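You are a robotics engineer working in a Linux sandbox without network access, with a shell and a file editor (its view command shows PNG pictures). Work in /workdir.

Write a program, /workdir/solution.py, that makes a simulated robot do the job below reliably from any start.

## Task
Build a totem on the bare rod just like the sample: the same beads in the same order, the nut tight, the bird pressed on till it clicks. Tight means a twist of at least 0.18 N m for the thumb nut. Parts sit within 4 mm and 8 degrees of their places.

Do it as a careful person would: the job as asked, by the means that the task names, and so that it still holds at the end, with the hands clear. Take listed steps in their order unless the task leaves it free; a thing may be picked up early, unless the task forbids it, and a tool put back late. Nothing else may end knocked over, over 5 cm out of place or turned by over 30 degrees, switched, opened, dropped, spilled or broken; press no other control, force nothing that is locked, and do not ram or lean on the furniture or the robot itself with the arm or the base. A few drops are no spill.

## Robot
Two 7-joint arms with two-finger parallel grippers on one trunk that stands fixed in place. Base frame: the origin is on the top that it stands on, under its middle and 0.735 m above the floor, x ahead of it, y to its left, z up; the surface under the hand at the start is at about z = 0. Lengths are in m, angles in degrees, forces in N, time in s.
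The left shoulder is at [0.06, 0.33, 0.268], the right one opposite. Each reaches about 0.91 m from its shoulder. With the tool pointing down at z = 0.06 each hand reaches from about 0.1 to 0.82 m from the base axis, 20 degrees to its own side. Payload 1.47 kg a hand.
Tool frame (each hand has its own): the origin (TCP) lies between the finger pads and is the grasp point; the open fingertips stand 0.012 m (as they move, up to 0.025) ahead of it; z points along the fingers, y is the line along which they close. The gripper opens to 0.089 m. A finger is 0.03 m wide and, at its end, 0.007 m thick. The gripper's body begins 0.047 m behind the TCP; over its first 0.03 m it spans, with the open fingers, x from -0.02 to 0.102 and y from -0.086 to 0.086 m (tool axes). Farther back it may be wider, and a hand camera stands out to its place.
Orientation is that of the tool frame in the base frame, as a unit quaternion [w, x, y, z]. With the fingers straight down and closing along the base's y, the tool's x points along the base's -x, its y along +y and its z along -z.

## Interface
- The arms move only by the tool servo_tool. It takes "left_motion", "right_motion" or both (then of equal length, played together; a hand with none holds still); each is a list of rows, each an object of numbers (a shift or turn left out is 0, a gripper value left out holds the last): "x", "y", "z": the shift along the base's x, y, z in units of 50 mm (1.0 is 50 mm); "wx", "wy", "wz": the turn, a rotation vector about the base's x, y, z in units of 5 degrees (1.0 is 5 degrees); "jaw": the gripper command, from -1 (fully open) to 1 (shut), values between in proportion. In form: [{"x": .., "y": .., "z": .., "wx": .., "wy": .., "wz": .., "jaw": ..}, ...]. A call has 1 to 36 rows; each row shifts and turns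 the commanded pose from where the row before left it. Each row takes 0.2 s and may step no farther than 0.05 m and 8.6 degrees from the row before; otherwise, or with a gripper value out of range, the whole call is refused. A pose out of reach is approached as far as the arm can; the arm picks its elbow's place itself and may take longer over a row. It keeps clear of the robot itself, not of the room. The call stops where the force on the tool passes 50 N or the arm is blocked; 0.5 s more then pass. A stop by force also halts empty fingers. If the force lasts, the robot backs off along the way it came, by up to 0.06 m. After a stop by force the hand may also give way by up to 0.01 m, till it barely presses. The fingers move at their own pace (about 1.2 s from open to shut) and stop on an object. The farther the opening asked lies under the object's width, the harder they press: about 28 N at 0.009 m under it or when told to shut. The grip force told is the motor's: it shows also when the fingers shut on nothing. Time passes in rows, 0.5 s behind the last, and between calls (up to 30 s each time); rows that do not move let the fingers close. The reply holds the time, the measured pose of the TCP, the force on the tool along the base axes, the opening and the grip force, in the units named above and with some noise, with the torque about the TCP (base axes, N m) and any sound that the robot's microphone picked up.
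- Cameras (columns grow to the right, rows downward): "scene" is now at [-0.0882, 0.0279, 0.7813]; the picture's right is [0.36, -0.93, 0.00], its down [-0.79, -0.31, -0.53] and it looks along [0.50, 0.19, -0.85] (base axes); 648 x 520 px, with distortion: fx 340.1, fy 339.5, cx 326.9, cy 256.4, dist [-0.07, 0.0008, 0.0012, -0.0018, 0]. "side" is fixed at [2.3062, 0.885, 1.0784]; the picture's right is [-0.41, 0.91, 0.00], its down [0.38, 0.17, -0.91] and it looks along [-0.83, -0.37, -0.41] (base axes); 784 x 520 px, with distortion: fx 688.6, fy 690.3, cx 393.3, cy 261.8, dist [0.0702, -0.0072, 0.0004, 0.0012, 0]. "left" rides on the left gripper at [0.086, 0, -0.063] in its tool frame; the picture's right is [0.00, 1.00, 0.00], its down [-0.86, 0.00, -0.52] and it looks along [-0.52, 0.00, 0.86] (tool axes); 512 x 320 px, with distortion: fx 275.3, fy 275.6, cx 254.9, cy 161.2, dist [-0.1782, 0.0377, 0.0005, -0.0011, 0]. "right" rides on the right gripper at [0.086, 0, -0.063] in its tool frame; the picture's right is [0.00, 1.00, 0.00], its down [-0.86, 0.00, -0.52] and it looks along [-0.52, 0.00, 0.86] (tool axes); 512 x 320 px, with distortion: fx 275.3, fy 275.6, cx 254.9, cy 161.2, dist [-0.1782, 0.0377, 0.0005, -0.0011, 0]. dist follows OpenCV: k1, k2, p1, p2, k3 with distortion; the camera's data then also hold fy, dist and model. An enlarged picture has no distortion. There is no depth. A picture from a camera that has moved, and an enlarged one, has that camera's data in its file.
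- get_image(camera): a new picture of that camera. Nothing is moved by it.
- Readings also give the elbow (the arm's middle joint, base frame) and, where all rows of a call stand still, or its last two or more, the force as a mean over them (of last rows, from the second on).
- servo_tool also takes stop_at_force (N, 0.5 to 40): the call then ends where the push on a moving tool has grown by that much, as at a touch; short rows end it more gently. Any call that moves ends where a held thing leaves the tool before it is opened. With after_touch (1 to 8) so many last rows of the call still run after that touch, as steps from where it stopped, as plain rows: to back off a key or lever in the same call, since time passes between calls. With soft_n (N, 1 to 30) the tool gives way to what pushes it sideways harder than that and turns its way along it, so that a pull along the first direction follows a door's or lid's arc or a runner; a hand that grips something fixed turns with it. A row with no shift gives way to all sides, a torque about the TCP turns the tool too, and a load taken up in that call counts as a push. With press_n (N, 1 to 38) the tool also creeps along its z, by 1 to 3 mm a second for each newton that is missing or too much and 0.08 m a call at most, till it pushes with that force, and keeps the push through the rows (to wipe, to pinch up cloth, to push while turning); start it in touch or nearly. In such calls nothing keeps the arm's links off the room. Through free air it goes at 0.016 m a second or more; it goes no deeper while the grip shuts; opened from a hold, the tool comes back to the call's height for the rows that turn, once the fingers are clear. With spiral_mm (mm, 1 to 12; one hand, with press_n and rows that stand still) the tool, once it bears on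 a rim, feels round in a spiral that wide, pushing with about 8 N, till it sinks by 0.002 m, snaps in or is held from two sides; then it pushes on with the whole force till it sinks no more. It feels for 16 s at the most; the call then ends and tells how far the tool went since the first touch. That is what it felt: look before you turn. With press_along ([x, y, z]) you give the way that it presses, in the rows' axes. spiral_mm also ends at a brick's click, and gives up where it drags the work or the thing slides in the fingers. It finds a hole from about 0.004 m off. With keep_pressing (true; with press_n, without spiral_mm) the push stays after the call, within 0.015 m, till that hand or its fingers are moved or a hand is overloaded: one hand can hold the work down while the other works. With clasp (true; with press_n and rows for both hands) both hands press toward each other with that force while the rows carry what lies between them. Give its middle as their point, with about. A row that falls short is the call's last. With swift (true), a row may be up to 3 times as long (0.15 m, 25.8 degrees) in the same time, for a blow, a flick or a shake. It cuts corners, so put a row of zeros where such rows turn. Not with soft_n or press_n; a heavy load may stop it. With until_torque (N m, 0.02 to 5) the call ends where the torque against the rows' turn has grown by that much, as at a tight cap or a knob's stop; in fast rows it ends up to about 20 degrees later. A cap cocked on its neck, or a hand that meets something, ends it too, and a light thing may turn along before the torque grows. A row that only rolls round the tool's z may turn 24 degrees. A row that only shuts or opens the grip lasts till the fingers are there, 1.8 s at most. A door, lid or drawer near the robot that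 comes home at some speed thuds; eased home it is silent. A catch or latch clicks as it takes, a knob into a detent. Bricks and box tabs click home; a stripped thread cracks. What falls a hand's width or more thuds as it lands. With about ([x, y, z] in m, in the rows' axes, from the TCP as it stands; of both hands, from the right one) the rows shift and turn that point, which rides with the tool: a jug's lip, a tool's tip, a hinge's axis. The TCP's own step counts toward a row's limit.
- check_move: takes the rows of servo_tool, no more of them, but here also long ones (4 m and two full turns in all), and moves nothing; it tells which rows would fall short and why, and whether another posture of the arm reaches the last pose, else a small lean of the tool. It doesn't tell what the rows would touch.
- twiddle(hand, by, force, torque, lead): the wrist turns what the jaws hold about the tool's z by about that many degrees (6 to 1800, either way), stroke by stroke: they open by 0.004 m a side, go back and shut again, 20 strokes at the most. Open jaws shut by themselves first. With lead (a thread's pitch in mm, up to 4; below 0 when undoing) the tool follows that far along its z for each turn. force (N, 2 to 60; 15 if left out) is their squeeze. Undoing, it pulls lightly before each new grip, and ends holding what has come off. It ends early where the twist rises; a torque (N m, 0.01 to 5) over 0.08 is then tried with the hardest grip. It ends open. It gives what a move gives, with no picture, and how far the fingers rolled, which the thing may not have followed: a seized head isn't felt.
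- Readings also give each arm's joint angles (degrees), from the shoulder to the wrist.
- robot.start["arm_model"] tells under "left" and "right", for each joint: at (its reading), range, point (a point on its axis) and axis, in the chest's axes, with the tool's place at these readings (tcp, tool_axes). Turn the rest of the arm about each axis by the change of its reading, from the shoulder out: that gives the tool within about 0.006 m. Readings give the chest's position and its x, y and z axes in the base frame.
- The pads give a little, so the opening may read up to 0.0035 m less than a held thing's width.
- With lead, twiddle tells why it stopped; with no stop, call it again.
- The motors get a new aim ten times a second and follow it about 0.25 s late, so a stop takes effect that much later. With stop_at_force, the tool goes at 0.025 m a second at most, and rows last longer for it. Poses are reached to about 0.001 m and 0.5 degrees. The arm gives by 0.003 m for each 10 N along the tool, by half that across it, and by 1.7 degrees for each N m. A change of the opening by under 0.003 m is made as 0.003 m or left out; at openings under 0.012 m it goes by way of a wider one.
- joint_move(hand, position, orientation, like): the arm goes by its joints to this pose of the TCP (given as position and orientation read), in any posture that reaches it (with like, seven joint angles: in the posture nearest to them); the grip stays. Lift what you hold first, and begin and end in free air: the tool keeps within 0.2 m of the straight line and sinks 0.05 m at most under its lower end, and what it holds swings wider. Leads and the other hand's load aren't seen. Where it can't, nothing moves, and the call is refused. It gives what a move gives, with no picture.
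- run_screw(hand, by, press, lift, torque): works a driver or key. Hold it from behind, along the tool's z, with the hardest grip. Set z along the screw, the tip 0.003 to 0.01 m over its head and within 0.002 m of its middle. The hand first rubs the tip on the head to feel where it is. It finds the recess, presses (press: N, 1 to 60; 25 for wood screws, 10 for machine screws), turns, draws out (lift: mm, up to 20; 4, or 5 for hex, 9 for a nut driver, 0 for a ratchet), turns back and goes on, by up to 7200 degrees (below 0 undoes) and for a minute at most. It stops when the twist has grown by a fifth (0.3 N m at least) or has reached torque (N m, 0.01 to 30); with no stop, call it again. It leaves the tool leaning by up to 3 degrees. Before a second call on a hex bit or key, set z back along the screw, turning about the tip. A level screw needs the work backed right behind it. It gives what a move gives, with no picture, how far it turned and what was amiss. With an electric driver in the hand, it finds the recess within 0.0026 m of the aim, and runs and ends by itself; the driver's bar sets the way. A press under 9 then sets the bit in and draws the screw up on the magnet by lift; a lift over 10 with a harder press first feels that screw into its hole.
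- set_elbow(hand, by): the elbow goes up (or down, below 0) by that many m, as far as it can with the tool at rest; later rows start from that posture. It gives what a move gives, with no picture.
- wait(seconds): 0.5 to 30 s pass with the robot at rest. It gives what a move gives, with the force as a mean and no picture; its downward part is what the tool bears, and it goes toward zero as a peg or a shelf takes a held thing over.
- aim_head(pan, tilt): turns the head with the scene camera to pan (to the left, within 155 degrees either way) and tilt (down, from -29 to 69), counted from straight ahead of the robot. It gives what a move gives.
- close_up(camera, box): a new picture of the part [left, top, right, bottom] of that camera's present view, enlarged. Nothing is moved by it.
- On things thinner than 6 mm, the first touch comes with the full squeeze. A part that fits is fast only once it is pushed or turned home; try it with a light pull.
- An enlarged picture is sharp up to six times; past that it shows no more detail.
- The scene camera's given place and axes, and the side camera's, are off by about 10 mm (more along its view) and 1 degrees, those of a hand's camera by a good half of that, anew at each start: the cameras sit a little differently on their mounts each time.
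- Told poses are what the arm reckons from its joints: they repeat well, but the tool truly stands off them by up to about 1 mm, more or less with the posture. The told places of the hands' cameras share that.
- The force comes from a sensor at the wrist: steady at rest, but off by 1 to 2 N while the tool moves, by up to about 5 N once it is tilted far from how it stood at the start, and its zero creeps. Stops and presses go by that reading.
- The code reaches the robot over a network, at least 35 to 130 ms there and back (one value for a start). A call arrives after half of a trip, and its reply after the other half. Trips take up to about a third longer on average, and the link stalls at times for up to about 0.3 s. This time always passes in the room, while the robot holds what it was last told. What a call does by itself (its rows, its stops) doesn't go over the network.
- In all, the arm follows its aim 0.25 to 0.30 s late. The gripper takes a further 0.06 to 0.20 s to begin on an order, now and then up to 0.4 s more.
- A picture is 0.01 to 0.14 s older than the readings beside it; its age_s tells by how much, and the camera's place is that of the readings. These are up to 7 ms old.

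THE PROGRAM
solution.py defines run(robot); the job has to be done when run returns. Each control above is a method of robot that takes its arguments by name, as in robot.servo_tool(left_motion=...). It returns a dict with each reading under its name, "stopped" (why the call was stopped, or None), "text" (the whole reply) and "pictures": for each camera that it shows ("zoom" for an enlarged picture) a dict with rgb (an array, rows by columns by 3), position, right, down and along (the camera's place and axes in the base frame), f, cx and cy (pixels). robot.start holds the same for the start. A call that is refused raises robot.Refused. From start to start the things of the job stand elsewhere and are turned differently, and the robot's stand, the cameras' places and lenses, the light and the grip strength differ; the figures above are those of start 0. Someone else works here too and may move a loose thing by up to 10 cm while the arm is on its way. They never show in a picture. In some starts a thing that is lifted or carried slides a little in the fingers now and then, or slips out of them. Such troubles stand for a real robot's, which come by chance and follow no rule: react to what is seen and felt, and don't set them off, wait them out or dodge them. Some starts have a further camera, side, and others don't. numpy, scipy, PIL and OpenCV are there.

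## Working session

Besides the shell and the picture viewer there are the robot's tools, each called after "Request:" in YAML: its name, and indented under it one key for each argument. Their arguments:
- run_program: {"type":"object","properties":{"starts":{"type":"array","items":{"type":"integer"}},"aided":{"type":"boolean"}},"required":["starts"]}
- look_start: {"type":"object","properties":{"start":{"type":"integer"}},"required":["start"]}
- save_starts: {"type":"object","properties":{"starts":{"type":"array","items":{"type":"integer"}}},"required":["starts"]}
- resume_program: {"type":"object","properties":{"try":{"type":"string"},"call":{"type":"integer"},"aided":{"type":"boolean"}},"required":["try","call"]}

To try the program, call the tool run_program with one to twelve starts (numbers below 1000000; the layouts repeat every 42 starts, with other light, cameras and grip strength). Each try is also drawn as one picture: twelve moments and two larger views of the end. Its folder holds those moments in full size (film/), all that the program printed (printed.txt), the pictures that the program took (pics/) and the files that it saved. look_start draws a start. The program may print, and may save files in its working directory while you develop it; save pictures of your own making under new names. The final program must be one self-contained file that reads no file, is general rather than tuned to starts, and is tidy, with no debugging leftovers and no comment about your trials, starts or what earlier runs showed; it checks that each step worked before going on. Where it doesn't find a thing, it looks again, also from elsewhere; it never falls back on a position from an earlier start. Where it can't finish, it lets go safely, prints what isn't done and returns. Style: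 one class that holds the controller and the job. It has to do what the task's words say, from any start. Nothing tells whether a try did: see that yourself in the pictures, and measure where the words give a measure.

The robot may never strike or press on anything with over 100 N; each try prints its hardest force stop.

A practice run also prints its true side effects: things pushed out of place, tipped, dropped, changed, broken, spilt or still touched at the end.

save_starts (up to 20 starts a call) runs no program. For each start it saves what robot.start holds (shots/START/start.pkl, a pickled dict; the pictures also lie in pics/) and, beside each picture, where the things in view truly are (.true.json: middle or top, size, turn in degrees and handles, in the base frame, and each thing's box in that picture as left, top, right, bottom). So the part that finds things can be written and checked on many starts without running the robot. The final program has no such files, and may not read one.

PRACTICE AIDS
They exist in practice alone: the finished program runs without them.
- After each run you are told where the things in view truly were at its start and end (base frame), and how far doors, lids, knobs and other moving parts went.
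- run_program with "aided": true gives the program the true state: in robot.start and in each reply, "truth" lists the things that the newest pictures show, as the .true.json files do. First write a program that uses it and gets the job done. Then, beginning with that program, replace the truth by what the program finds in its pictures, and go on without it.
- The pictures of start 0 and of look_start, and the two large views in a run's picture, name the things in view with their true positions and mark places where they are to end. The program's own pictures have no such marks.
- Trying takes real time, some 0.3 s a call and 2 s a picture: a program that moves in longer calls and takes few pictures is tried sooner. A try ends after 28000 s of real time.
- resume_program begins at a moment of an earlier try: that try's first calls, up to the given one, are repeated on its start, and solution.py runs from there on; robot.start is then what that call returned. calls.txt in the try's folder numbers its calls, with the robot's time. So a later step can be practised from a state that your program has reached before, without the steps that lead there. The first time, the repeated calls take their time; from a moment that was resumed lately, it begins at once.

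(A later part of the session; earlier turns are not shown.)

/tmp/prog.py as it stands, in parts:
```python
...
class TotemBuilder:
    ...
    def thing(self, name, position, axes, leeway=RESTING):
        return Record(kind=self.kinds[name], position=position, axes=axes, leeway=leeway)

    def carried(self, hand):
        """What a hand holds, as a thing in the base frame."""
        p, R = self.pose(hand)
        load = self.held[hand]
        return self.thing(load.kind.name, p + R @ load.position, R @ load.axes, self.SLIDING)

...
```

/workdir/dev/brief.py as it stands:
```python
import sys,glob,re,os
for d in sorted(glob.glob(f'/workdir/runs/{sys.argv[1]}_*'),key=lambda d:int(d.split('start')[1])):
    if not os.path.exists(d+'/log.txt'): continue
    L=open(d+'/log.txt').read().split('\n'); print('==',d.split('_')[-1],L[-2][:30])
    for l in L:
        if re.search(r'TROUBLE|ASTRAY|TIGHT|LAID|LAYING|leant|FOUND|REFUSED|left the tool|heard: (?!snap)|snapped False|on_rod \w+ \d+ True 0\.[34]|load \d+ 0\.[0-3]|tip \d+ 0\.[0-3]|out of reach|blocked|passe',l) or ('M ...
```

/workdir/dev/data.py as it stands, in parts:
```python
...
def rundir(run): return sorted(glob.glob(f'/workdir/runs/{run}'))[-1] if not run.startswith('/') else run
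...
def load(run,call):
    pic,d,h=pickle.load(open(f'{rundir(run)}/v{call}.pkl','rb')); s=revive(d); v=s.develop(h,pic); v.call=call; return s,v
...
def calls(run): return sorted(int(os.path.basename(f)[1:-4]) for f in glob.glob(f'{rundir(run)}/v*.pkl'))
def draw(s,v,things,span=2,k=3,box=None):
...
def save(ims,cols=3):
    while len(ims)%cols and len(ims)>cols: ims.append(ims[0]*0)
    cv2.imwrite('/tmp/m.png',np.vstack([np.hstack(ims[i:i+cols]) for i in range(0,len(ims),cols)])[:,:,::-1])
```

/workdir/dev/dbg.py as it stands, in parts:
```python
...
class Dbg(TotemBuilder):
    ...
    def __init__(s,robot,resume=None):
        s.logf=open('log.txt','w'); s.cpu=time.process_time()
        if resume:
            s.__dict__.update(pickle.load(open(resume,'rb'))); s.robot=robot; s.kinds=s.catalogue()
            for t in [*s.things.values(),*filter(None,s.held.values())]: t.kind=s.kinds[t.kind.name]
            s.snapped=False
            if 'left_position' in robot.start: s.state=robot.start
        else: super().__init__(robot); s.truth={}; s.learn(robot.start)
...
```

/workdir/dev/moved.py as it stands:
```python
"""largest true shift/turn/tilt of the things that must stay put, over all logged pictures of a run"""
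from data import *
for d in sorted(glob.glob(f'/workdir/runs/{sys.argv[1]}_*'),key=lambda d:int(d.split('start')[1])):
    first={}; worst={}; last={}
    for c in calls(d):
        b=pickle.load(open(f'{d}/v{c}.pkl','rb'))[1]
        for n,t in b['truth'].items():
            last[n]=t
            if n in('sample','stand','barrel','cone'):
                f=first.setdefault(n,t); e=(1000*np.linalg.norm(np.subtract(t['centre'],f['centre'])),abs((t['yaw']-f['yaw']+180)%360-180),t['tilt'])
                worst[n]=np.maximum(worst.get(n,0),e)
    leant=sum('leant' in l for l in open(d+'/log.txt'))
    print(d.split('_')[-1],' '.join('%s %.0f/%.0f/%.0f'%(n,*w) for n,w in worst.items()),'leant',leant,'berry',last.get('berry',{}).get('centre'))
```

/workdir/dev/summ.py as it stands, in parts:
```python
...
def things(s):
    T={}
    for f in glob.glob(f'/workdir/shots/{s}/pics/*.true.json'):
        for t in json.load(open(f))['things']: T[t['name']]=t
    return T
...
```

Request:
run_program:
  starts: [1,49,50,52,53,51,57,58]
  aided: true

```text
start 1: the program ran to its end; ended at 862 s after 454 calls; force stops 0; side effects: none; picture: runs/042_start1/film.png
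truly, at the start (base frame, m): totem stand middle [0.334, 0.337, 0.144], turned 99.0 degrees; ball bead middle [0.47, 0.385, 0.02], turned 126.0 degrees; saucer bead middle [0.377, 0.473, 0.009], turned 20.0 degrees; melon bead middle [0.509, 0.498, 0.018], turned -72.0 degrees; drum bead middle [0.186, 0.327, 0.015], turned -78.0 degrees; diamond bead middle [0.291, 0.175, 0.015], turned 96.0 degrees; bell bead middle [0.489, 0.577, 0.017], turned 14.0 degrees; berry bead middle [0.252, 0.481, 0.014], turned 25.0 degrees; thumb nut middle [0.444, 0.173, 0.007], turned 83.0 degrees; bird finial middle [0.176, 0.477, 0.012], turned 98.0 degrees; sample totem middle [0.048, 0.491, 0.163], turned 125.0 degrees
truly, at the end (base frame, m): totem stand middle [0.334, 0.337, 0.144], turned 99.0 degrees; ball bead middle [0.334, 0.339, 0.065], turned 115.0 degrees; saucer bead middle [0.334, 0.337, 0.094], turned -19.0 degrees; melon bead middle [0.333, 0.338, 0.121], turned -66.0 degrees; drum bead middle [0.335, 0.338, 0.154], turned 29.0 degrees; diamond bead middle [0.335, 0.337, 0.184], turned 87.0 degrees; bell bead middle [0.335, 0.337, 0.216], turned 24.0 degrees; berry bead middle [0.334, 0.337, 0.246], turned -31.0 degrees; thumb nut middle [0.334, 0.337, 0.267], turned 52.0 degrees; bird finial middle [0.333, 0.337, 0.303], turned 22.0 degrees; sample totem middle [0.048, 0.491, 0.163], turned 125.0 degrees
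The saucer: it moved, or something is in the way.

start 49: the program ran to its end; ended at 792 s after 429 calls; force stops 0; side effects: none; picture: runs/042_start49/film.png
truly, at the start (base frame, m): totem stand middle [0.271, 0.357, 0.144], turned -9.0 degrees; ball bead middle [0.604, 0.087, 0.02], turned -54.0 degrees; saucer bead middle [0.443, 0.5, 0.009], turned 20.0 degrees; melon bead middle [0.476, 0.408, 0.018], turned 150.0 degrees; drum bead middle [0.311, 0.144, 0.015], turned 113.0 degrees; diamond bead middle [0.451, 0.295, 0.015], turned -90.0 degrees; bell bead middle [0.548, 0.57, 0.017], turned -52.0 degrees; berry bead middle [0.298, 0.507, 0.014], turned -66.0 degrees; thumb nut middle [0.606, 0.368, 0.007], turned 72.0 degrees; bird finial middle [0.34, 0.603, 0.012], turned -172.0 degrees; barrel bead middle [0.47, 0.14, 0.023], turned 90.0 degrees; sample totem middle [0.173, 0.551, 0.163], turned 77.0 degrees; cone bead middle [0.56, 0.24, 0.016], turned 90.0 degrees
truly, at the end (base frame, m): totem stand middle [0.271, 0.357, 0.144], turned -9.0 degrees; ball bead middle [0.271, 0.356, 0.065], turned -77.0 degrees; saucer bead middle [0.27, 0.358, 0.094], turned -133.0 degrees; melon bead middle [0.271, 0.357, 0.121], turned -129.0 degrees; drum bead middle [0.269, 0.357, 0.154], turned 109.0 degrees; diamond bead middle [0.271, 0.357, 0.184], turned -137.0 degrees; bell bead middle [0.27, 0.357, 0.216], turned -93.0 degrees; berry bead middle [0.27, 0.356, 0.246], turned -159.0 degrees; thumb nut middle [0.271, 0.357, 0.267], turned 39.0 degrees; bird finial middle [0.27, 0.357, 0.303], turned 0.0 degrees; sample totem middle [0.173, 0.551, 0.163], turned 77.0 degrees
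The saucer: it moved, or something is in the way.
The bell: the lift was stopped.

start 50: the program ran to its end; ended at 709 s after 383 calls; force stops 0; side effects: none; picture: runs/042_start50/film.png
truly, at the start (base frame, m): totem stand middle [0.513, 0.181, 0.144], turned -148.0 degrees; ball bead middle [0.358, -0.161, 0.02], turned 83.0 degrees; saucer bead middle [0.665, 0.301, 0.009], turned -50.0 degrees; melon bead middle [0.635, 0.053, 0.018], turned 71.0 degrees; drum bead middle [0.403, 0.033, 0.015], turned 99.0 degrees; diamond bead middle [0.349, 0.093, 0.015], turned -166.0 degrees; bell bead middle [0.587, 0.341, 0.017], turned 34.0 degrees; berry bead middle [0.369, 0.301, 0.014], turned 67.0 degrees; thumb nut middle [0.653, 0.216, 0.007], turned 160.0 degrees; bird finial middle [0.691, 0.115, 0.012], turned -155.0 degrees; sample totem middle [0.406, 0.44, 0.163], turned 38.0 degrees; cone bead middle [0.495, -0.014, 0.016], turned 45.0 degrees; barrel bead middle [0.361, -0.021, 0.023], turned 45.0 degrees
truly, at the end (base frame, m): totem stand middle [0.513, 0.182, 0.144], turned -147.0 degrees; ball bead middle [0.513, 0.181, 0.065], turned 49.0 degrees; saucer bead middle [0.512, 0.182, 0.094], turned -86.0 degrees; melon bead middle [0.512, 0.182, 0.121], turned 100.0 degrees; drum bead middle [0.513, 0.182, 0.154], turned 92.0 degrees; diamond bead middle [0.513, 0.181, 0.184], turned -139.0 degrees; bell bead middle [0.513, 0.181, 0.216], turned 3.0 degrees; berry bead middle [0.512, 0.182, 0.246], turned 83.0 degrees; thumb nut middle [0.513, 0.182, 0.267], turned 116.0 degrees; bird finial middle [0.514, 0.182, 0.303], turned 179.0 degrees; sample totem middle [0.406, 0.44, 0.163], turned 38.0 degrees

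start 52: the program ran to its end; ended at 770 s after 435 calls; force stops 0; side effects: none; picture: runs/042_start52/film.png
truly, at the start (base frame, m): totem stand middle [0.46, 0.172, 0.144], turned 46.0 degrees; ball bead middle [0.394, 0.042, 0.02], turned 160.0 degrees; saucer bead middle [0.501, 0.307, 0.009], turned 32.0 degrees; melon bead middle [0.582, 0.063, 0.018], turned -107.0 degrees; drum bead middle [0.284, 0.192, 0.015], turned -119.0 degrees; diamond bead middle [0.243, -0.044, 0.015], turned 110.0 degrees; bell bead middle [0.691, 0.25, 0.017], turned -106.0 degrees; berry bead middle [0.605, 0.165, 0.014], turned -25.0 degrees; bird finial middle [0.35, 0.25, 0.012], turned -137.0 degrees; sample totem middle [0.401, 0.419, 0.163], turned 66.0 degrees; barrel bead middle [0.361, -0.021, 0.023], turned 45.0 degrees; cone bead middle [0.495, -0.014, 0.016], turned 45.0 degrees
truly, at the end (base frame, m): totem stand middle [0.46, 0.172, 0.144], turned 46.0 degrees; ball bead middle [0.461, 0.172, 0.065], turned -171.0 degrees; saucer bead middle [0.461, 0.172, 0.094], turned -45.0 degrees; melon bead middle [0.46, 0.171, 0.121], turned 1.0 degrees; drum bead middle [0.461, 0.172, 0.154], turned -34.0 degrees; diamond bead middle [0.461, 0.171, 0.184], turned 133.0 degrees; bell bead middle [0.461, 0.173, 0.216], turned -40.0 degrees; berry bead middle [0.46, 0.172, 0.246], turned -56.0 degrees; thumb nut middle [0.46, 0.172, 0.267], turned 50.0 degrees; bird finial middle [0.461, 0.171, 0.303], turned 141.0 degrees; sample totem middle [0.401, 0.419, 0.163], turned 66.0 degrees

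start 53: the program ran to its end; ended at 791 s after 425 calls; force stops 0; side effects: none; picture: runs/042_start53/film.png
truly, at the start (base frame, m): totem stand middle [0.423, 0.144, 0.144], turned -60.0 degrees; ball bead middle [0.366, -0.142, 0.02], turned 41.0 degrees; saucer bead middle [0.554, 0.343, 0.009], turned 92.0 degrees; melon bead middle [0.49, 0.266, 0.018], turned 126.0 degrees; drum bead middle [0.234, 0.129, 0.015], turned -44.0 degrees; diamond bead middle [0.644, 0.24, 0.015], turned 18.0 degrees; bell bead middle [0.638, 0.094, 0.017], turned -28.0 degrees; berry bead middle [0.718, 0.27, 0.014], turned -131.0 degrees; thumb nut middle [0.311, 0.24, 0.007], turned 17.0 degrees; bird finial middle [0.457, -0.086, 0.012], turned -138.0 degrees; sample totem middle [0.415, 0.409, 0.163], turned 28.0 degrees; cone bead middle [0.495, -0.014, 0.016], turned 45.0 degrees; barrel bead middle [0.361, -0.021, 0.023], turned 45.0 degrees
truly, at the end (base frame, m): totem stand middle [0.423, 0.144, 0.144], turned -60.0 degrees; ball bead middle [0.423, 0.143, 0.065], turned 52.0 degrees; saucer bead middle [0.423, 0.144, 0.094], turned 68.0 degrees; melon bead middle [0.423, 0.144, 0.121], turned -168.0 degrees; drum bead middle [0.422, 0.144, 0.154], turned -85.0 degrees; diamond bead middle [0.422, 0.144, 0.184], turned -2.0 degrees; bell bead middle [0.422, 0.145, 0.216], turned 60.0 degrees; berry bead middle [0.423, 0.144, 0.246], turned -92.0 degrees; thumb nut middle [0.423, 0.144, 0.267], turned -93.0 degrees; bird finial middle [0.423, 0.143, 0.303], turned 160.0 degrees; sample totem middle [0.415, 0.409, 0.163], turned 28.0 degrees
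The drum: the lift was stopped.
The bell: the lift was stopped.
The bell: it moved, or something is in the way.

start 51: the program ran to its end; ended at 767 s after 409 calls; force stops 0; side effects: none; picture: runs/042_start51/film.png
truly, at the start (base frame, m): totem stand middle [0.485, 0.151, 0.144], turned 39.0 degrees; ball bead middle [0.203, 0.038, 0.02], turned -126.0 degrees; saucer bead middle [0.53, 0.307, 0.009], turned 73.0 degrees; melon bead middle [0.628, 0.058, 0.018], turned -108.0 degrees; drum bead middle [0.344, 0.257, 0.015], turned -52.0 degrees; diamond bead middle [0.363, 0.072, 0.015], turned 36.0 degrees; bell bead middle [0.727, 0.15, 0.017], turned -37.0 degrees; berry bead middle [0.326, 0.174, 0.014], turned -28.0 degrees; thumb nut middle [0.633, 0.193, 0.007], turned -59.0 degrees; bird finial middle [0.629, 0.287, 0.012], turned 54.0 degrees; sample totem middle [0.317, 0.439, 0.163], turned 23.0 degrees; cone bead middle [0.495, -0.014, 0.016], turned 45.0 degrees; barrel bead middle [0.361, -0.021, 0.023], turned 45.0 degrees
truly, at the end (base frame, m): totem stand middle [0.485, 0.151, 0.144], turned 39.0 degrees; ball bead middle [0.486, 0.151, 0.065], turned -95.0 degrees; saucer bead middle [0.486, 0.151, 0.094], turned -8.0 degrees; melon bead middle [0.486, 0.151, 0.121], turned -116.0 degrees; drum bead middle [0.485, 0.151, 0.154], turned -37.0 degrees; diamond bead middle [0.485, 0.152, 0.184], turned 43.0 degrees; bell bead middle [0.486, 0.15, 0.216], turned 36.0 degrees; berry bead middle [0.485, 0.152, 0.246], turned -79.0 degrees; thumb nut middle [0.485, 0.151, 0.267], turned -34.0 degrees; bird finial middle [0.484, 0.151, 0.303], turned 0.0 degrees; sample totem middle [0.317, 0.439, 0.163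], turned 23.0 degrees

start 57: the program ran to its end; ended at 770 s after 416 calls; force stops 0; side effects: none; picture: runs/042_start57/film.png
truly, at the start (base frame, m): totem stand middle [0.445, 0.262, 0.144], turned 138.0 degrees; ball bead middle [0.596, 0.09, 0.02], turned -126.0 degrees; saucer bead middle [0.631, 0.363, 0.009], turned -138.0 degrees; melon bead middle [0.79, 0.302, 0.018], turned -45.0 degrees; drum bead middle [0.351, 0.059, 0.015], turned 107.0 degrees; diamond bead middle [0.506, 0.124, 0.015], turned 67.0 degrees; bell bead middle [0.702, 0.199, 0.017], turned 78.0 degrees; berry bead middle [0.503, 0.363, 0.014], turned 80.0 degrees; thumb nut middle [0.408, 0.136, 0.007], turned 0.0 degrees; bird finial middle [0.768, 0.135, 0.013], turned -147.0 degrees; sample totem middle [0.323, 0.418, 0.163], turned 77.0 degrees; barrel bead middle [0.396, 0.014, 0.023], turned 45.0 degrees; cone bead middle [0.53, 0.021, 0.016], turned 45.0 degrees
truly, at the end (base frame, m): totem stand middle [0.445, 0.263, 0.144], turned 138.0 degrees; ball bead middle [0.444, 0.263, 0.065], turned -175.0 degrees; saucer bead middle [0.445, 0.262, 0.094], turned -59.0 degrees; melon bead middle [0.445, 0.262, 0.121], turned 30.0 degrees; drum bead middle [0.445, 0.262, 0.154], turned 125.0 degrees; diamond bead middle [0.445, 0.262, 0.184], turned 80.0 degrees; bell bead middle [0.444, 0.263, 0.216], turned 133.0 degrees; berry bead middle [0.446, 0.263, 0.246], turned 95.0 degrees; thumb nut middle [0.445, 0.263, 0.267], turned -22.0 degrees; bird finial middle [0.444, 0.263, 0.303], turned -40.0 degrees; sample totem middle [0.323, 0.418, 0.163], turned 77.0 degrees

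start 58: the program ran to its end; ended at 771 s after 402 calls; force stops 0; side effects: none; picture: runs/042_start58/film.png
truly, at the start (base frame, m): totem stand middle [0.497, 0.157, 0.144], turned 47.0 degrees; ball bead middle [0.205, 0.148, 0.02], turned -70.0 degrees; saucer bead middle [0.644, 0.283, 0.009], turned 180.0 degrees; melon bead middle [0.53, 0.375, 0.018], turned -126.0 degrees; drum bead middle [0.397, 0.081, 0.015], turned -102.0 degrees; diamond bead middle [0.324, 0.26, 0.015], turned 28.0 degrees; bell bead middle [0.658, 0.126, 0.017], turned -43.0 degrees; berry bead middle [0.55, 0.263, 0.014], turned -108.0 degrees; thumb nut middle [0.432, -0.16, 0.007], turned -46.0 degrees; bird finial middle [0.304, 0.107, 0.012], turned 74.0 degrees; barrel bead middle [0.361, -0.021, 0.023], turned 45.0 degrees; cone bead middle [0.495, -0.014, 0.016], turned 45.0 degrees; sample totem middle [0.391, 0.404, 0.163], turned 40.0 degrees
truly, at the end (base frame, m): totem stand middle [0.497, 0.157, 0.144], turned 46.0 degrees; ball bead middle [0.498, 0.157, 0.065], turned -114.0 degrees; saucer bead middle [0.498, 0.157, 0.094], turned 144.0 degrees; melon bead middle [0.496, 0.157, 0.121], turned 162.0 degrees; drum bead middle [0.497, 0.156, 0.154], turned -109.0 degrees; diamond bead middle [0.497, 0.157, 0.184], turned 60.0 degrees; bell bead middle [0.497, 0.158, 0.216], turned -69.0 degrees; berry bead middle [0.496, 0.157, 0.246], turned -147.0 degrees; thumb nut middle [0.497, 0.157, 0.267], turned -38.0 degrees; bird finial middle [0.498, 0.156, 0.303], turned 126.0 degrees; sample totem middle [0.391, 0.404, 0.163], turned 40.0 degrees
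The ball: it moved, or something is in the way.
```

```bash
cd /workdir/dev; python brief.py 042; python moved.py 042; grep -h -A3 "CKPT tighten" ../runs/042_start1/log.txt | cut -c1-250; grep -h "torque asked" ../runs/042_*/log.txt | cut -c1-330
```

```text
== start1 [454 862] end cpu 88
   [1 2]    servo r [0.665, -0.3301, 0.3972]  o 0.0888 0.1  ['right hand out of reach, approached as far as the arm can: row 7 (row 7: joint 7 at its end (1 is at the should
   [14 28] ASTRAY [ 44. -73. -30. 113. -39. 131.  67.] [ 25. -63. -32. 115. -32. 119.  51.]
   [105 184] TROUBLE it moved, or something is in the way
   [110 190] FOUND saucer (array([0.3221, 0.4424, 0.009 ]), array([-0., -0.,  1.]), np.float64(0.84), 'err [-0.9  0.4  0. ] tilt 0')
   [213 328] TIGHT drum [ -51.   37.   96.  157.  140.  -71. -154.]
== start49 [429 792] end cpu 47
   [30 56] ASTRAY [-77. -58.  55.  82.  29.  90. -68.] [-64. -40.  66.  83.   6.  85. -53.]
   [102 172] TROUBLE it moved, or something is in the way
   [107 178] FOUND saucer (array([0.3733, 0.4558, 0.009 ]), array([-0., -0.,  1.]), np.float64(0.85), 'err [0.3 0.8 0. ] tilt 0')
   [120 194] REFUSED joint_move it found no way there; nothing moved
   [256 368]    servo l [0.5478, 0.5713, 0.1057]  o 0.0468 0.1 stopped in row 3 (left hand): the held thing left the tool 
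   [256 368] TROUBLE the lift was stopped
   [261 375] FOUND bell (array([0.537, 0.561, 0.017]), array([0., 0., 1.]), np.float64(0.88), 'err [-0.  1. -0.] tilt 0')
== start50 [383 709] end cpu 44
   [289 397]   on_rod nut 289 True 0.46 [ 0.1 -0.6  8.1]
== start51 [409 767] end cpu 47
== start52 [435 770] end cpu 49
   [226 317]    servo l [0.4625, 0.1547, 0.261]  o 0.0556 0.0  ['heard: thud']
== start53 [425 791] end cpu 47
   [30 58] ASTRAY [-78. -57.  55.  84.  29.  90. -70.] [-64. -40.  64.  85.   6.  84. -55.]
   [41 76] ASTRAY [-81. -56.  55.  82.  33.  91. -12.] [-68. -40.  64.  84.  12.  83.   1.]
   [172 268]    servo l [0.2338, 0.13, 0.11]  o 0.0363 0.1 stopped in row 3 (left hand): the held thing left the tool 
   [172 268] TROUBLE the lift was stopped
   [177 276] FOUND drum (array([0.1864, 0.121 , 0.0199]), array([-0.979 , -0.1985,  0.0469]), np.float64(0.57), 'err [-1.6  1.  -1.1] tilt 90')
   [241 362]    servo l [0.6387, 0.0946, 0.1063]  o 0.0477 0.2 stopped in row 3 (left hand): the held thing left the tool 
   [241 362] TROUBLE the lift was stopped
   [247 371] FOUND bell (array([0.6454, 0.0853, 0.017 ]), array([ 0., -0.,  1.]), np.float64(0.74), 'err [-0.6  0.3  0. ] tilt 0')
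   [254 380] TROUBLE it moved, or something is in the way
   [258 383] FOUND bell (array([0.655, 0.17 , 0.017]), array([ 0., -0.,  1.]), np.float64(0.8), 'err [-0.  0. -0.] tilt 0')
   [387 749] TIGHT bird [ 37.  26.  10. 104.  -6.  51.   2.]
== start57 [416 770] end cpu 43
   [188 283]   on_rod drum 188 True 0.45 [-0.2 -0.   0.2]
   [357 700]   load 357 0.33 slide -1.5 turn 4.0 o 0.0616 17.6 err [-1.3  0.   0.3] tilt 10
   [388 740] snapped False
== start58 [402 770] end cpu 50
   [40 73] ASTRAY [ -2.  -3.  17. 121.  13.  76. -29.] [ 15.  -3.   0. 122.  12.  76. -28.]
   [67 118] TROUBLE it moved, or something is in the way
   [71 123] FOUND ball (array([0.1182, 0.1556, 0.02  ]), array([-0.,  0.,  1.]), np.float64(0.72), 'err [ 1.2 -1.4  0. ] tilt 0')
start1 stand 0/0/0 sample 0/0/0 barrel 0/0/0 cone 0/0/0 leant 0 berry [0.334, 0.337, 0.246]
start49 stand 1/0/0 barrel 0/0/0 sample 0/0/0 cone 0/0/0 leant 0 berry [0.27, 0.356, 0.246]
start50 stand 1/1/0 sample 0/0/0 cone 0/0/0 barrel 0/0/0 leant 0 berry [0.512, 0.182, 0.246]
start51 stand 0/0/0 sample 0/0/0 cone 0/0/0 barrel 0/0/0 leant 0 berry [0.485, 0.152, 0.246]
start52 stand 0/0/0 sample 0/0/0 barrel 0/0/0 cone 0/0/0 leant 0 berry [0.46, 0.172, 0.246]
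start53 stand 0/0/0 sample 0/0/0 cone 0/0/0 barrel 0/0/0 leant 0 berry [0.423, 0.144, 0.246]
start57 stand 1/0/0 sample 0/0/0 barrel 0/0/0 cone 0/0/0 leant 0 berry [0.446, 0.263, 0.246]
start58 stand 0/1/0 barrel 0/0/0 cone 0/0/0 sample 0/0/0 leant 0 berry [0.496, 0.157, 0.246]
[356 526] ==== CKPT tighten cpu 85
[361 541]    twidd l [0.3344, 0.3378, 0.292] F [0.8, -0.8, 0.8] T [0.11, 0.13, 0.01] o 0.044 0.0  ['fingers rolled: 100.0', 'strokes: 2']
[363 553]    twidd l [0.3342, 0.3377, 0.2915] F [0.4, -0.6, 0.8] T [0.1, 0.07, 0.01] o 0.0416 0.0  ['fingers rolled: 100.0', 'strokes: 2']
[365 564]    twidd l [0.334, 0.3377, 0.2916] F [0.6, -0.7, 0.6] T [0.11, 0.11, 0.03] o 0.044 0.2  ['fingers rolled: 100.0', 'strokes: 2']
[405 796]    twidd l [0.334, 0.3375, 0.2842] F [0.7, -1.3, 0.2] T [0.19, 0.12, 0.01] o 0.0435 0.1 the twist at the wrist rose to the torque asked for ['fingers rolled: 10.0', 'strokes: 2', 'stopped: the twist at the wrist rose to the torque asked for']
[385 733]    twidd l [0.271, 0.3565, 0.2854] F [0.3, 0.1, 0.5] T [0.01, 0.05, 0.0] o 0.0439 0.1 the twist at the wrist rose to the torque asked for ['fingers rolled: 10.0', 'strokes: 2', 'stopped: the twist at the wrist rose to the torque asked for']
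[338 659]    twidd l [0.5129, 0.1808, 0.286] F [0.4, 0.9, -0.1] T [-0.14, 0.06, 0.0] o 0.0439 0.0 the twist at the wrist rose to the torque asked for ['fingers rolled: 2.0', 'strokes: 2', 'stopped: the twist at the wrist rose to the torque asked for']
[357 704]    twidd l [0.4851, 0.1522, 0.2859] F [-1.7, 0.1, -0.8] T [-0.02, -0.26, 0.01] o 0.0437 0.2 the twist at the wrist rose to the torque asked for ['fingers rolled: 20.0', 'strokes: 2', 'stopped: the twist at the wrist rose to the torque asked for']
[386 714]    twidd l [0.4606, 0.1728, 0.2853] F [0.4, -0.5, -0.1] T [0.08, 0.06, 0.01] o 0.0429 0.1 the twist at the wrist rose to the torque asked for ['fingers rolled: 1.0', 'strokes: 2', 'stopped: the twist at the wrist rose to the torque asked for']
[382 743]    twidd l [0.4226, 0.1438, 0.286] F [-0.2, 0.5, -0.6] T [-0.08, -0.03, -0.01] o 0.0429 0.1 the twist at the wrist rose to the torque asked for ['fingers rolled: 1.0', 'strokes: 2', 'stopped: the twist at the wrist rose to the torque asked for']
[337 677]    twidd l [0.4448, 0.2625, 0.2848] F [-0.2, 0.3, -0.1] T [-0.04, -0.04, 0.0] o 0.0435 0.0 the twist at the wrist rose to the torque asked for ['fingers rolled: 11.0', 'strokes: 2', 'stopped: the twist at the wrist rose to the torque asked for']
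[355 713]    twidd l [0.4978, 0.1571, 0.2856] F [-0.2, 0.2, 0.4] T [-0.03, -0.02, 0.01] o 0.0428 0.2 the twist at the wrist rose to the torque asked for ['fingers rolled: 1.0', 'strokes: 2', 'stopped: the twist at the wrist rose to the torque asked for']
```

```bash
cd /workdir/dev; grep -n "let go" ../runs/042_*/log.txt | awk '{print $1,$8,$10}' | sed 's/..\/runs\/042_//' | awk '{split($1,a,"/"); if(a[1]!=p){printf "\n%s:",a[1]; p=a[1]}; printf " %s/%s",$2,$3}'; echo; sed -n '/CKPT diamond/,/CKPT berry/p' ../runs/042_start52/log.txt | cut -c1-220; head -3 ../runs/042_start1/log.txt | cut -c1-400; sed -n '/CKPT bird/,$p' ../runs/042_start57/log.txt | cut -c1-200
```

```text
start1: lean/F lean/F lean/F lean/F lean/F lean/F lean/F lean/F lean/F
start49: lean/F lean/F lean/F lean/F lean/F lean/F lean/F lean/F lean/F
start50: lean/F lean/F lean/F lean/F lean/F lean/F lean/F lean/F lean/F
start51: lean/F lean/F lean/F lean/F lean/F lean/F lean/F lean/F lean/F
start52: lean/F lean/F lean/F lean/F lean/F lean/F lean/F lean/F lean/F
start53: lean/F lean/F lean/F lean/F lean/F lean/F lean/F lean/F lean/F
start57: lean/F lean/F lean/F lean/F lean/F lean/F lean/F lean/F lean/F
start58: lean/F lean/F lean/F lean/F lean/F lean/F lean/F lean/F lean/F
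[228 318] ==== CKPT diamond cpu 34
[231 323] approach diamond left tilt 0 cpu 1
[240 331]   load 240 0.81 slide -0.4 turn 1.4 o 0.0507 16.7 err [ 0.3  0.5 -0.7] tilt 0
[240 331] ==== CKPT thread cpu 35
[245 336]   load 245 0.85 slide 0.1 turn 1.4 o 0.0507 17.2 err [ 0.   0.8 -0.3] tilt 0
[245 336]   tip 243 0.64 [-0.  -0.6  0.9] lean -0 err [-0.1 -0.4  0.7] REL(tool) [ 1.1  0.3 -1. ]
[249 344]   let go, above seat 49 lean -0 F [ 0.4 -0.3 -0.7]
[252 347]   on_rod diamond 252 True 0.79 [ 0.9 -0.4 -0.1]
[252 347] ==== CKPT bell cpu 36
[256 354] approach bell left tilt 0 cpu 1
[265 363]   load 265 0.84 slide -0.5 turn 1.5 o 0.0515 17.4 err [-1.5  1.6 -0.6] tilt 0
[265 363] ==== CKPT thread cpu 37
[270 369]   load 270 0.80 slide -0.4 turn 1.8 o 0.0515 17.8 err [-0.7 -0.1 -0.6] tilt 0
[270 369]   tip 268 0.79 [ 0.2  0.4 -0. ] lean -0 err [ 0.2  1.  -0.2] REL(tool) [ 1.1 -0.7 -0.4]
[274 377]   let go, above seat 19 lean 0 F [ 0.  -0.3 -0.7]
[277 380]   on_rod bell 277 True 0.80 [ 1.4  0.9 -0.2]
[277 380] ==== CKPT berry cpu 39
[1 2]    servo r [0.665, -0.3301, 0.3972] F [-0.2, -0.2, -0.2] T [0.01, -0.02, 0.0] o 0.0888 0.1  ['right hand out of reach, approached as far as the arm can: row 7 (row 7: joint 7 at its end (1 is at the shoulder); short by 0.013 m and 0.0 degrees)']
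[14 28] ASTRAY [ 44. -73. -30. 113. -39. 131.  67.] [ 25. -63. -32. 115. -32. 119.  51.]
[50 98] survey samp 0.63/0 stan 0.65/0 diam 0.83/0 barr 0.81/0 drum 0.80/1 ball 0.76/1 sauc 0.72/2 berr 0.70/1 cone 0.69/1 bell 0.63/1 nut 0.63/0 bird 0.63/2 melo 0.62/2 MISSING set() [array([ 4.6,  0.3, -2.4]), array([-5. , -0.2, 11. ])]
[339 679] ==== CKPT bird cpu 41
[343 685] approach bird left tilt -15 cpu 0
[344 685]   confirm bird 344 True 0.47 err [ 0.1  0.5 -0.2] tilt 79
[347 689]   confirm bird 347 True 0.49 err [ 0.1  0.7 -0.2] tilt 79
[352 694]   load 352 0.54 slide -1.4 turn 0.6 o 0.0616 16.9 err [0.4 1.6 0.1] tilt 79
[352 694] ==== CKPT thread cpu 41
[357 700]   load 357 0.33 slide -1.5 turn 4.0 o 0.0616 17.6 err [-1.3  0.   0.3] tilt 10
[361 703]   load 361 0.41 slide 1.1 turn 1.8 o 0.0616 17.2 err [-1.   0.7  0. ] tilt 6
[361 703]   tip 359 0.60 [-3.1 -3.3 -1. ] lean 66 err [-6.  -6.3 -1. ] REL(tool) [-2.7 -0.8  8.2]
[364 707]    servo l [0.4474, 0.2657, 0.3274] F [0.2, -0.5, -0.1] T [-0.06, 0.02, -0.06] o 0.0616 17.3 stopped in row 7 (left hand): FORCE 
[365 709]    servo l [0.4473, 0.2658, 0.3274] F [0.4, -0.3, -0.3] T [-0.07, 0.03, -0.06] o 0.0616 17.2 stopped in row 4 (left hand): FORCE 
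[366 719]    servo l [0.4502, 0.2682, 0.3205] F [0.3, 0.3, 1.0] T [-0.04, -0.03, -0.04] o 0.0616 16.7 stopped in row 2 (left hand): it sank and bears again, or is held from two sides; the commanded po
[367 720]    servo l [0.4512, 0.2682, 0.3212] F [-1.8, 2.3, -1.2] T [0.04, 0.06, -0.07] o 0.0616 16.8  
[368 721]    servo l [0.4498, 0.2684, 0.322] F [2.8, -1.7, -1.4] T [-0.14, -0.06, -0.04] o 0.0616 16.4  
[369 722]    servo l [0.4499, 0.2684, 0.322] F [1.2, -0.2, -0.9] T [-0.08, 0.01, -0.07] o 0.0616 16.5  
[369 722]   caught True
[370 723]    servo l [0.45, 0.2688, 0.3202] F [0.5, -0.1, 0.8] T [-0.09, 0.01, -0.08] o 0.0616 16.7 stopped in row 3 (left hand): FORCE 
[385 736]   pressed 6.4 [ 3.7 -2.  17.3] False
[385 736]   let go, above seat -3 lean 66 F [ 3.7 -2.  17.3]
[388 740]   on_rod bird 388 True 0.74 [0.2 0.2 2.6]
[388 740] ==== CKPT press cpu 43
[388 740] snapped False
[413 766]    servo l [0.4409, 0.2615, 0.3418] F [-3.5, 1.0, 17.4] T [0.02, -0.12, 0.01] o 0.0 22.2  ['heard: snap']
[413 766]   pressed 10.3 [-3.5  1.  17.4] True
[416 770] end cpu 43
```

```bash
cd /workdir/dev; cat data.py; grep -h "let go" ../runs/042_start52/log.txt | cut -c1-60; grep -h " tip " ../runs/042_*/log.txt | awk '{print}' | grep -v "lean -\?[0-9] " | cut -c1-140
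```

```text
import sys,glob,pickle,os,subprocess,time,numpy as np,cv2
from types import SimpleNamespace as Record
np.set_printoptions(precision=4,suppress=True,linewidth=190)
src=''.join(open(f).read() for f in sorted(glob.glob('/workdir/dev/parts/[0-8]*.py')))
open('/tmp/prog.py','w').write(src); sys.path.insert(0,'/tmp')
import prog; TB=prog.TotemBuilder
SHORT={'totem':'stand','thumb':'nut'}
def rundir(run): return sorted(glob.glob(f'/workdir/runs/{run}'))[-1] if not run.startswith('/') else run
def revive(d):
    s=TB.__new__(TB); s.__dict__.update(d); s.kinds=s.catalogue()
    for t in [*s.things.values(),*filter(None,s.held.values())]: t.kind=s.kinds[t.kind.name]
    return s
def load(run,call):
    pic,d,h=pickle.load(open(f'{rundir(run)}/v{call}.pkl','rb')); s=revive(d); v=s.develop(h,pic); v.call=call; return s,v
def ckpt(run,name): return revive(pickle.load(open(glob.glob(f'{rundir(run)}/{name}*.ckpt')[0],'rb')))
def calls(run): return sorted(int(os.path.basename(f)[1:-4]) for f in glob.glob(f'{rundir(run)}/v*.pkl'))
def draw(s,v,things,span=2,k=3,box=None):
    im=cv2.resize(v.rgb.clip(0,255).astype(np.uint8),None,fx=k,fy=k,interpolation=cv2.INTER_CUBIC)
    for t in things:
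        e=s.edges(v,t,span)
        if e is None: continue
        uv=s.project(v,e.points)
        for a,n,o,w in zip(uv,e.normals,e.offset,e.weight):
            cv2.circle(im,tuple(((a+.5)*k*4).astype(int).tolist()),4,(255,255,255),-1,cv2.LINE_AA,2)
            cv2.circle(im,tuple(((a+n*o+.5)*k*4).astype(int).tolist()),4,(255,0,0) if w>.5 else (0,0,255),-1,cv2.LINE_AA,2)
    if box is not None: im=im[max(box[1],0)*k:box[3]*k,max(box[0],0)*k:box[2]*k]
    return im
def crop(s,v,t,r=90,k=3,span=2,at=None):
    u=s.project(v,t.position if at is None else at).astype(int).clip(r,np.array(v.label.shape[::-1])-r)
    im=draw(s,v,[t],span,k,(u[0]-r,u[1]-r,u[0]+r,u[1]+r)).copy(); cv2.putText(im,str(v.call),(3,16),0,.6,(255,0,0),2); return im
def save(ims,cols=3):
    while len(ims)%cols and len(ims)>cols: ims.append(ims[0]*0)
    cv2.imwrite('/tmp/m.png',np.vstack([np.hstack(ims[i:i+cols]) for i in range(0,len(ims),cols)])[:,:,::-1])
[88 148]   let go, above seat 3 lean 50 F [ 0.4 -0.5 -0.7]
[128 200]   let go, above seat 6 lean 50 F [2.8 1.  0.9]
[170 252]   let go, above seat 5 lean -75 F [-0.2 -0.4 -0.7]
[225 315]   let go, above seat 101 lean 50 F [ 2.2 -1.5 -5.9
[249 344]   let go, above seat 49 lean -0 F [ 0.4 -0.3 -0.7]
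[274 377]   let go, above seat 19 lean 0 F [ 0.  -0.3 -0.7]
[298 406]   let go, above seat 5 lean -0 F [ 0.4 -0.5 -0.1]
[333 446]   let go, above seat 7 lean -20 F [ 0.5 -0.5  0.4]
[429 762]   let go, above seat -1 lean 86 F [-2.3  0.6 17. ]
[240 385]   tip 238 0.85 [ 0.1  0.2 -0. ] lean 30 err [-0.4  1.1 -0.2] REL(tool) [ 0.3 -1.1 -0.2]
[325 487]   tip 323 0.65 [ 0.1  0.4 -1.4] lean -15 err [-0.2  1.6 -1.5] REL(tool) [-0.5 -1.   1.4]
[425 820]   tip 423 0.66 [ 0.2 -0.2  0.2] lean 53 err [-0.   0.7  0. ] REL(tool) [-0.5 -1.7 -1. ]
[408 764]   tip 406 0.54 [-0.  -0.4 -0. ] lean 73 err [-1.2 -0.7 -0.1] REL(tool) [ 1.1 -2.1  1.6]
[358 683]   tip 356 0.68 [ 0.4  0.4 -0.9] lean 85 err [-0.2 -0.9 -0.9] REL(tool) [ 2.2 -1.   0. ]
[377 728]   tip 375 0.64 [-0.1 -1.3  1.7] lean 85 err [-0.9  0.4  1.5] REL(tool) [-1.4 -2.1  0.9]
[196 285]   tip 194 0.72 [ 0.1 -0.4 -0.3] lean -16 err [-0.   0.3 -0.5] REL(tool) [-0.5  0.4  2.4]
[327 434]   tip 325 0.77 [-0.1 -0.6 -0.7] lean -20 err [-0.1 -0.2 -0.8] REL(tool) [0.6 0.3 1.9]
[408 740]   tip 406 0.63 [ 0.   0.2 -0.7] lean 85 err [ 0.   0.7 -0.9] REL(tool) [ 1.  -0.4  1.3]
[197 299]   tip 195 0.66 [0.2 0.6 0.5] lean -74 err [-1.   1.   0.3] REL(tool) [-0.5 -0.1 -0.5]
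[401 763]   tip 399 0.70 [ 0.1  0.7 -0.6] lean 85 err [-1.   1.5 -0.8] REL(tool) [2.1 0.5 0.5]
[140 216]   tip 138 0.80 [-0.3  0.  -1.3] lean -15 err [-1.2 -0.1 -1.2] REL(tool) [ 1.2  0.3 -0.3]
[257 368]   tip 255 0.75 [ 0.  -0.5 -0.3] lean -15 err [-1.2 -0.6 -0.3] REL(tool) [ 0.6  0.2 -0.4]
[361 703]   tip 359 0.60 [-3.1 -3.3 -1. ] lean 66 err [-6.  -6.3 -1. ] REL(tool) [-2.7 -0.8  8.2]
[87 142]   tip 85 0.80 [-0.5  0.3 -0.2] lean 30 err [ 0.7 -1.5 -0.2] REL(tool) [-1.1 -0.4  1.3]
[158 241]   tip 156 0.75 [-0.2  0.1 -0.7] lean -15 err [ 0.9 -1.4 -0.6] REL(tool) [ 1.3  0.7 -1.2]
[376 740]   tip 374 0.60 [-0.5  0.6 -0. ] lean 85 err [ 0.4 -0.5  0. ] REL(tool) [ 0.3 -0.8  0.3]
```

```bash
cd /workdir/dev; sed -n '/CKPT drum/,/CKPT diamond/p' ../runs/042_start52/log.txt | cut -c1-200; cat > t.py <<'E'
from data import *
ims=[]
for c in (359,361):
    s,v=load('042_start57',c)
    st=s.things['stand']; print(st.position)
    rod=s.thing('rod',st.position,st.axes,s.UPRIGHT_ROD)
    ims.append(draw(s,v,[st,s.carried('left')],k=1 if 0 else 2))
save([cv2.resize(i,None,fx=.65,fy=.65) for i in ims],2)
E
python t.py
```

```text
[173 254] ==== CKPT drum cpu 30
[178 266] approach drum left tilt -15 cpu 2
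[187 274]   load 187 0.74 slide 0.4 turn 1.2 o 0.0408 17.4 err [-0.1  0.1 -0.7] tilt 0
[187 274] ==== CKPT thread cpu 32
[192 280]   load 192 0.73 slide 2.5 turn 0.9 o 0.0408 17.0 err [ 0.5 -0.5  2.1] tilt 0
[196 285]   load 196 0.79 slide -1.3 turn 0.4 o 0.0408 17.5 err [0.3 0.5 1.9] tilt 1
[196 285]   tip 194 0.72 [ 0.1 -0.4 -0.3] lean -16 err [-0.   0.3 -0.5] REL(tool) [-0.5  0.4  2.4]
[201 294]   swivel 35 [ 3.1 -4.4 -2.8] [-0.13 -0.05 -0.01]
[202 294]   swivel 1 [ 2.3 -4.8 -2.8] [-0.12 -0.06 -0.03]
[203 295]   swivel 1 [ 1.1 -3.3 -2.8] [-0.09  0.03 -0.02]
[204 296]   swivel 1 [-1.6 -2.2 -0.6] [-0.08  0.04  0.01]
[205 297]   swivel 1 [ 2.   0.1 -0.5] [ 0.01  0.01 -0.02]
[206 298]   swivel 35 [ 3.1 -3.3 -4. ] [-0.15 -0.01 -0.11]
[207 299]   swivel 1 [ 1.7 -2.4 -2.5] [-0.16  0.02 -0.09]
[208 300]   swivel 1 [-0.9 -2.2 -2.9] [-0.14  0.01 -0.03]
[209 301]   swivel 1 [ 0.5 -1.5 -3.5] [-0.16  0.11 -0.05]
[210 302]   swivel 4 [ 0.4 -1.4  0. ] [ 0.14  0.12 -0.02]
[211 303]    servo l [0.4627, 0.1546, 0.2738] F [1.1, -1.6, -4.1] T [0.02, 0.03, -0.05] o 0.0408 16.9 stopped in row 2 (left hand): FORCE 
[212 304]   swivel 1 [ 1.8 -1.3 -4.4] [ 0.01  0.15 -0.04]
[213 304]    servo l [0.4625, 0.1546, 0.2743] F [0.9, -1.4, -2.9] T [0.09, 0.1, -0.03] o 0.0408 17.9 stopped in row 2 (left hand): FORCE 
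[214 305]    servo l [0.4626, 0.1547, 0.2743] F [-0.4, -0.7, -0.3] T [0.03, -0.06, -0.02] o 0.0408 17.2 stopped in row 2 (left hand): FORCE 
[215 306]   swivel 1 [ 0.9 -0.9  0. ] [ 0.04  0.32 -0.06]
[216 307]   swivel 1 [ 0.6 -0.9 -0.4] [ 0.12  0.   -0.04]
[217 308]   swivel 1 [ 3.3 -0.1 -0.8] [ 0.05  0.24 -0.11]
[218 308]   swivel 1 [ 0.8 -0.6  0.1] [ 0.12  0.02 -0.04]
[219 310]    servo l [0.4624, 0.1546, 0.2733] F [0.8, -1.1, -1.8] T [0.06, 0.01, -0.04] o 0.0408 17.7 stopped in row 3 (left hand): FORCE 
[220 310]   swivel 1 [ 2.  -1.2 -3.5] [-0.03  0.43 -0.07]
[221 311]   swivel 1 [-2.1  0.7 -0.9] [0.1  0.02 0.01]
[222 312]   swivel 1 [ 0.5 -0.7 -0.6] [ 0.02  0.31 -0.06]
[223 313]   swivel 1 [ 3.5 -0.2 -2.8] [ 0.01  0.13 -0.1 ]
[224 314]    servo l [0.4624, 0.1546, 0.2716] F [2.4, -1.1, -5.5] T [0.0, 0.17, -0.07] o 0.0411 17.1 stopped in row 3 (left hand): FORCE 
[225 315]    servo l [0.4624, 0.1547, 0.2609] F [2.2, -1.5, -5.9] T [0.0, 0.16, -0.08] o 0.0411 18.0 stopped in row 5 (left hand): FORCE 
[225 315]   let go, above seat 101 lean 50 F [ 2.2 -1.5 -5.9]
[226 317]    servo l [0.4625, 0.1547, 0.261] F [0.1, -0.5, -0.2] T [0.09, -0.08, -0.05] o 0.0556 0.0  ['heard: thud']
[228 318]   on_rod drum 228 True 0.60 [0.5 0.4 0.5]
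[228 318] ==== CKPT diamond cpu 34
[0.4441 0.2623 0.0001]
[0.4441 0.2623 0.0001]
```

View /tmp/m.png

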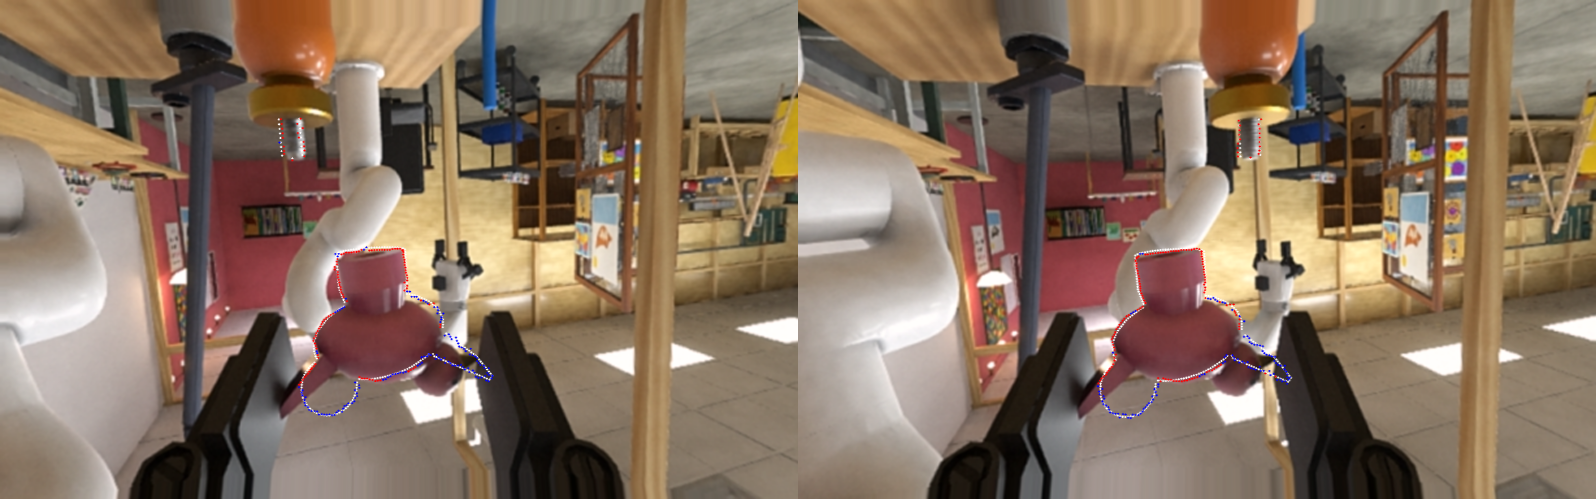

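```bash
cd /workdir/dev; cat > t.py <<'E'
from data import *
for run in ('042_start52','042_start53','042_start57','042_start1'):
    d=rundir(run); rows=[]
    for c in calls(run):
        b=pickle.load(open(f'{d}/v{c}.pkl','rb'))[1]; st=b['state']
        w,x,y,z=st['left_orientation']; R=prog.Rotation.from_quat([x,y,z,w]).as_matrix()
        if b['held']['left'] is not None and st['left_position'][2]<0.06: continue
        rows.append((st['t'],R,np.array(st['left_wrist_force']),np.array(st['left_ft_torque'])))
    t=np.array([r[0] for r in rows]); R=np.array([r[1] for r in rows]); F=np.array([r[2] for r in rows]); T=np.array([r[3] for r in rows])
    def fit(Y,cols):
        A=np.concatenate(cols,axis=2).reshape(-1,sum(c.shape[2] for c in cols)); k=np.linalg.lstsq(A,Y.ravel(),rcond=None)[0]; return (Y.ravel()-A@k).std().round(3),k.round(2)
    I=np.tile(np.eye(3),(len(t),1,1)); G=np.cross(np.swapaxes(R,1,2),[0,0,1.]).swapaxes(1,2); Rt=R*(t/500)[:,None,None]
    print(run,len(t))
    for n,Y in(('F',F),('T',T)):
        print(' ',n,'raw',Y.std().round(3),'base',fit(Y,[I]),'tool',fit(Y,[R]),'\n      tool+g',fit(Y,[R,G if n=='T' else I]),'tool+g+drift',fit(Y,[R,G if n=='T' else I,Rt]))
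E
python t.py
```

```text
042_start52 83
  F raw 0.38 base (np.float64(0.258), array([ 0.29, -0.31, -0.29])) tool (np.float64(0.337), array([ 0.2 , -0.14,  0.24])) 
      tool+g (np.float64(0.254), array([ 0.03, -0.07, -0.08,  0.26, -0.31, -0.36])) tool+g+drift (np.float64(0.253), array([ 0.02, -0.04, -0.15,  0.25, -0.3 , -0.37,  0.03, -0.04,  0.1 ]))
  T raw 0.045 base (np.float64(0.038), array([ 0.04,  0.03, -0.01])) tool (np.float64(0.043), array([-0.01, -0.03, -0.01])) 
      tool+g (np.float64(0.042), array([ 0.01,  0.02, -0.01, -0.05,  0.03,  0.07])) tool+g+drift (np.float64(0.041), array([ 0.01,  0.07,  0.  , -0.09,  0.03,  0.07,  0.01, -0.04, -0.01]))
042_start53 93
  F raw 0.502 base (np.float64(0.386), array([-0.2 ,  0.29, -0.48])) tool (np.float64(0.445), array([-0.1 , -0.12,  0.43])) 
      tool+g (np.float64(0.382), array([-0.02, -0.01, -0.24, -0.18,  0.31, -0.71])) tool+g+drift (np.float64(0.37), array([-0.03,  0.09, -0.53, -0.2 ,  0.3 , -0.75,  0.03, -0.18,  0.41]))
  T raw 0.033 base (np.float64(0.03), array([-0.04, -0.03, -0.01])) tool (np.float64(0.034), array([-0.02,  0.02,  0.  ])) 
      tool+g (np.float64(0.031), array([-0.01, -0.03,  0.  ,  0.05,  0.01,  0.05])) tool+g+drift (np.float64(0.031), array([ 0.  , -0.07,  0.01,  0.07,  0.01,  0.06, -0.02,  0.04, -0.01]))
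042_start57 81
  F raw 0.483 base (np.float64(0.439), array([-0.23,  0.17, -0.28])) tool (np.float64(0.469), array([-0.09,  0.02,  0.26])) 
      tool+g (np.float64(0.438), array([-0.01,  0.03, -0.01, -0.23,  0.18, -0.29])) tool+g+drift (np.float64(0.433), array([-0.16, -0.01, -0.07, -0.22,  0.2 , -0.25,  0.28,  0.08,  0.16]))
  T raw 0.032 base (np.float64(0.027), array([-0.03, -0.04,  0.  ])) tool (np.float64(0.031), array([ 0.01,  0.01, -0.  ])) 
      tool+g (np.float64(0.03), array([ 0.02, -0.13, -0.  ,  0.15,  0.02, -0.06])) tool+g+drift (np.float64(0.03), array([ 0.  , -0.12, -0.02,  0.15,  0.01, -0.06,  0.02, -0.01,  0.02]))
042_start1 86
  F raw 0.84 base (np.float64(0.682), array([ 0.59, -0.58,  0.23])) tool (np.float64(0.808), array([-0.21,  0.24, -0.28])) 
      tool+g (np.float64(0.669), array([-0.09, -0.23, -0.21,  0.71, -0.59,  0.04])) tool+g+drift (np.float64(0.658), array([-0.08,  0.07, -0.36,  0.73, -0.54,  0.02, -0.06, -0.46,  0.21]))
  T raw 0.089 base (np.float64(0.087), array([0.06, 0.08, 0.03])) tool (np.float64(0.092), array([ 0.04,  0.03, -0.01])) 
      tool+g (np.float64(0.089), array([ 0.01, -0.16, -0.01,  0.21, -0.03,  0.1 ])) tool+g+drift (np.float64(0.086), array([ 0.05, -0.33,  0.  ,  0.32, -0.03,  0.08, -0.06,  0.09, -0.01]))
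```

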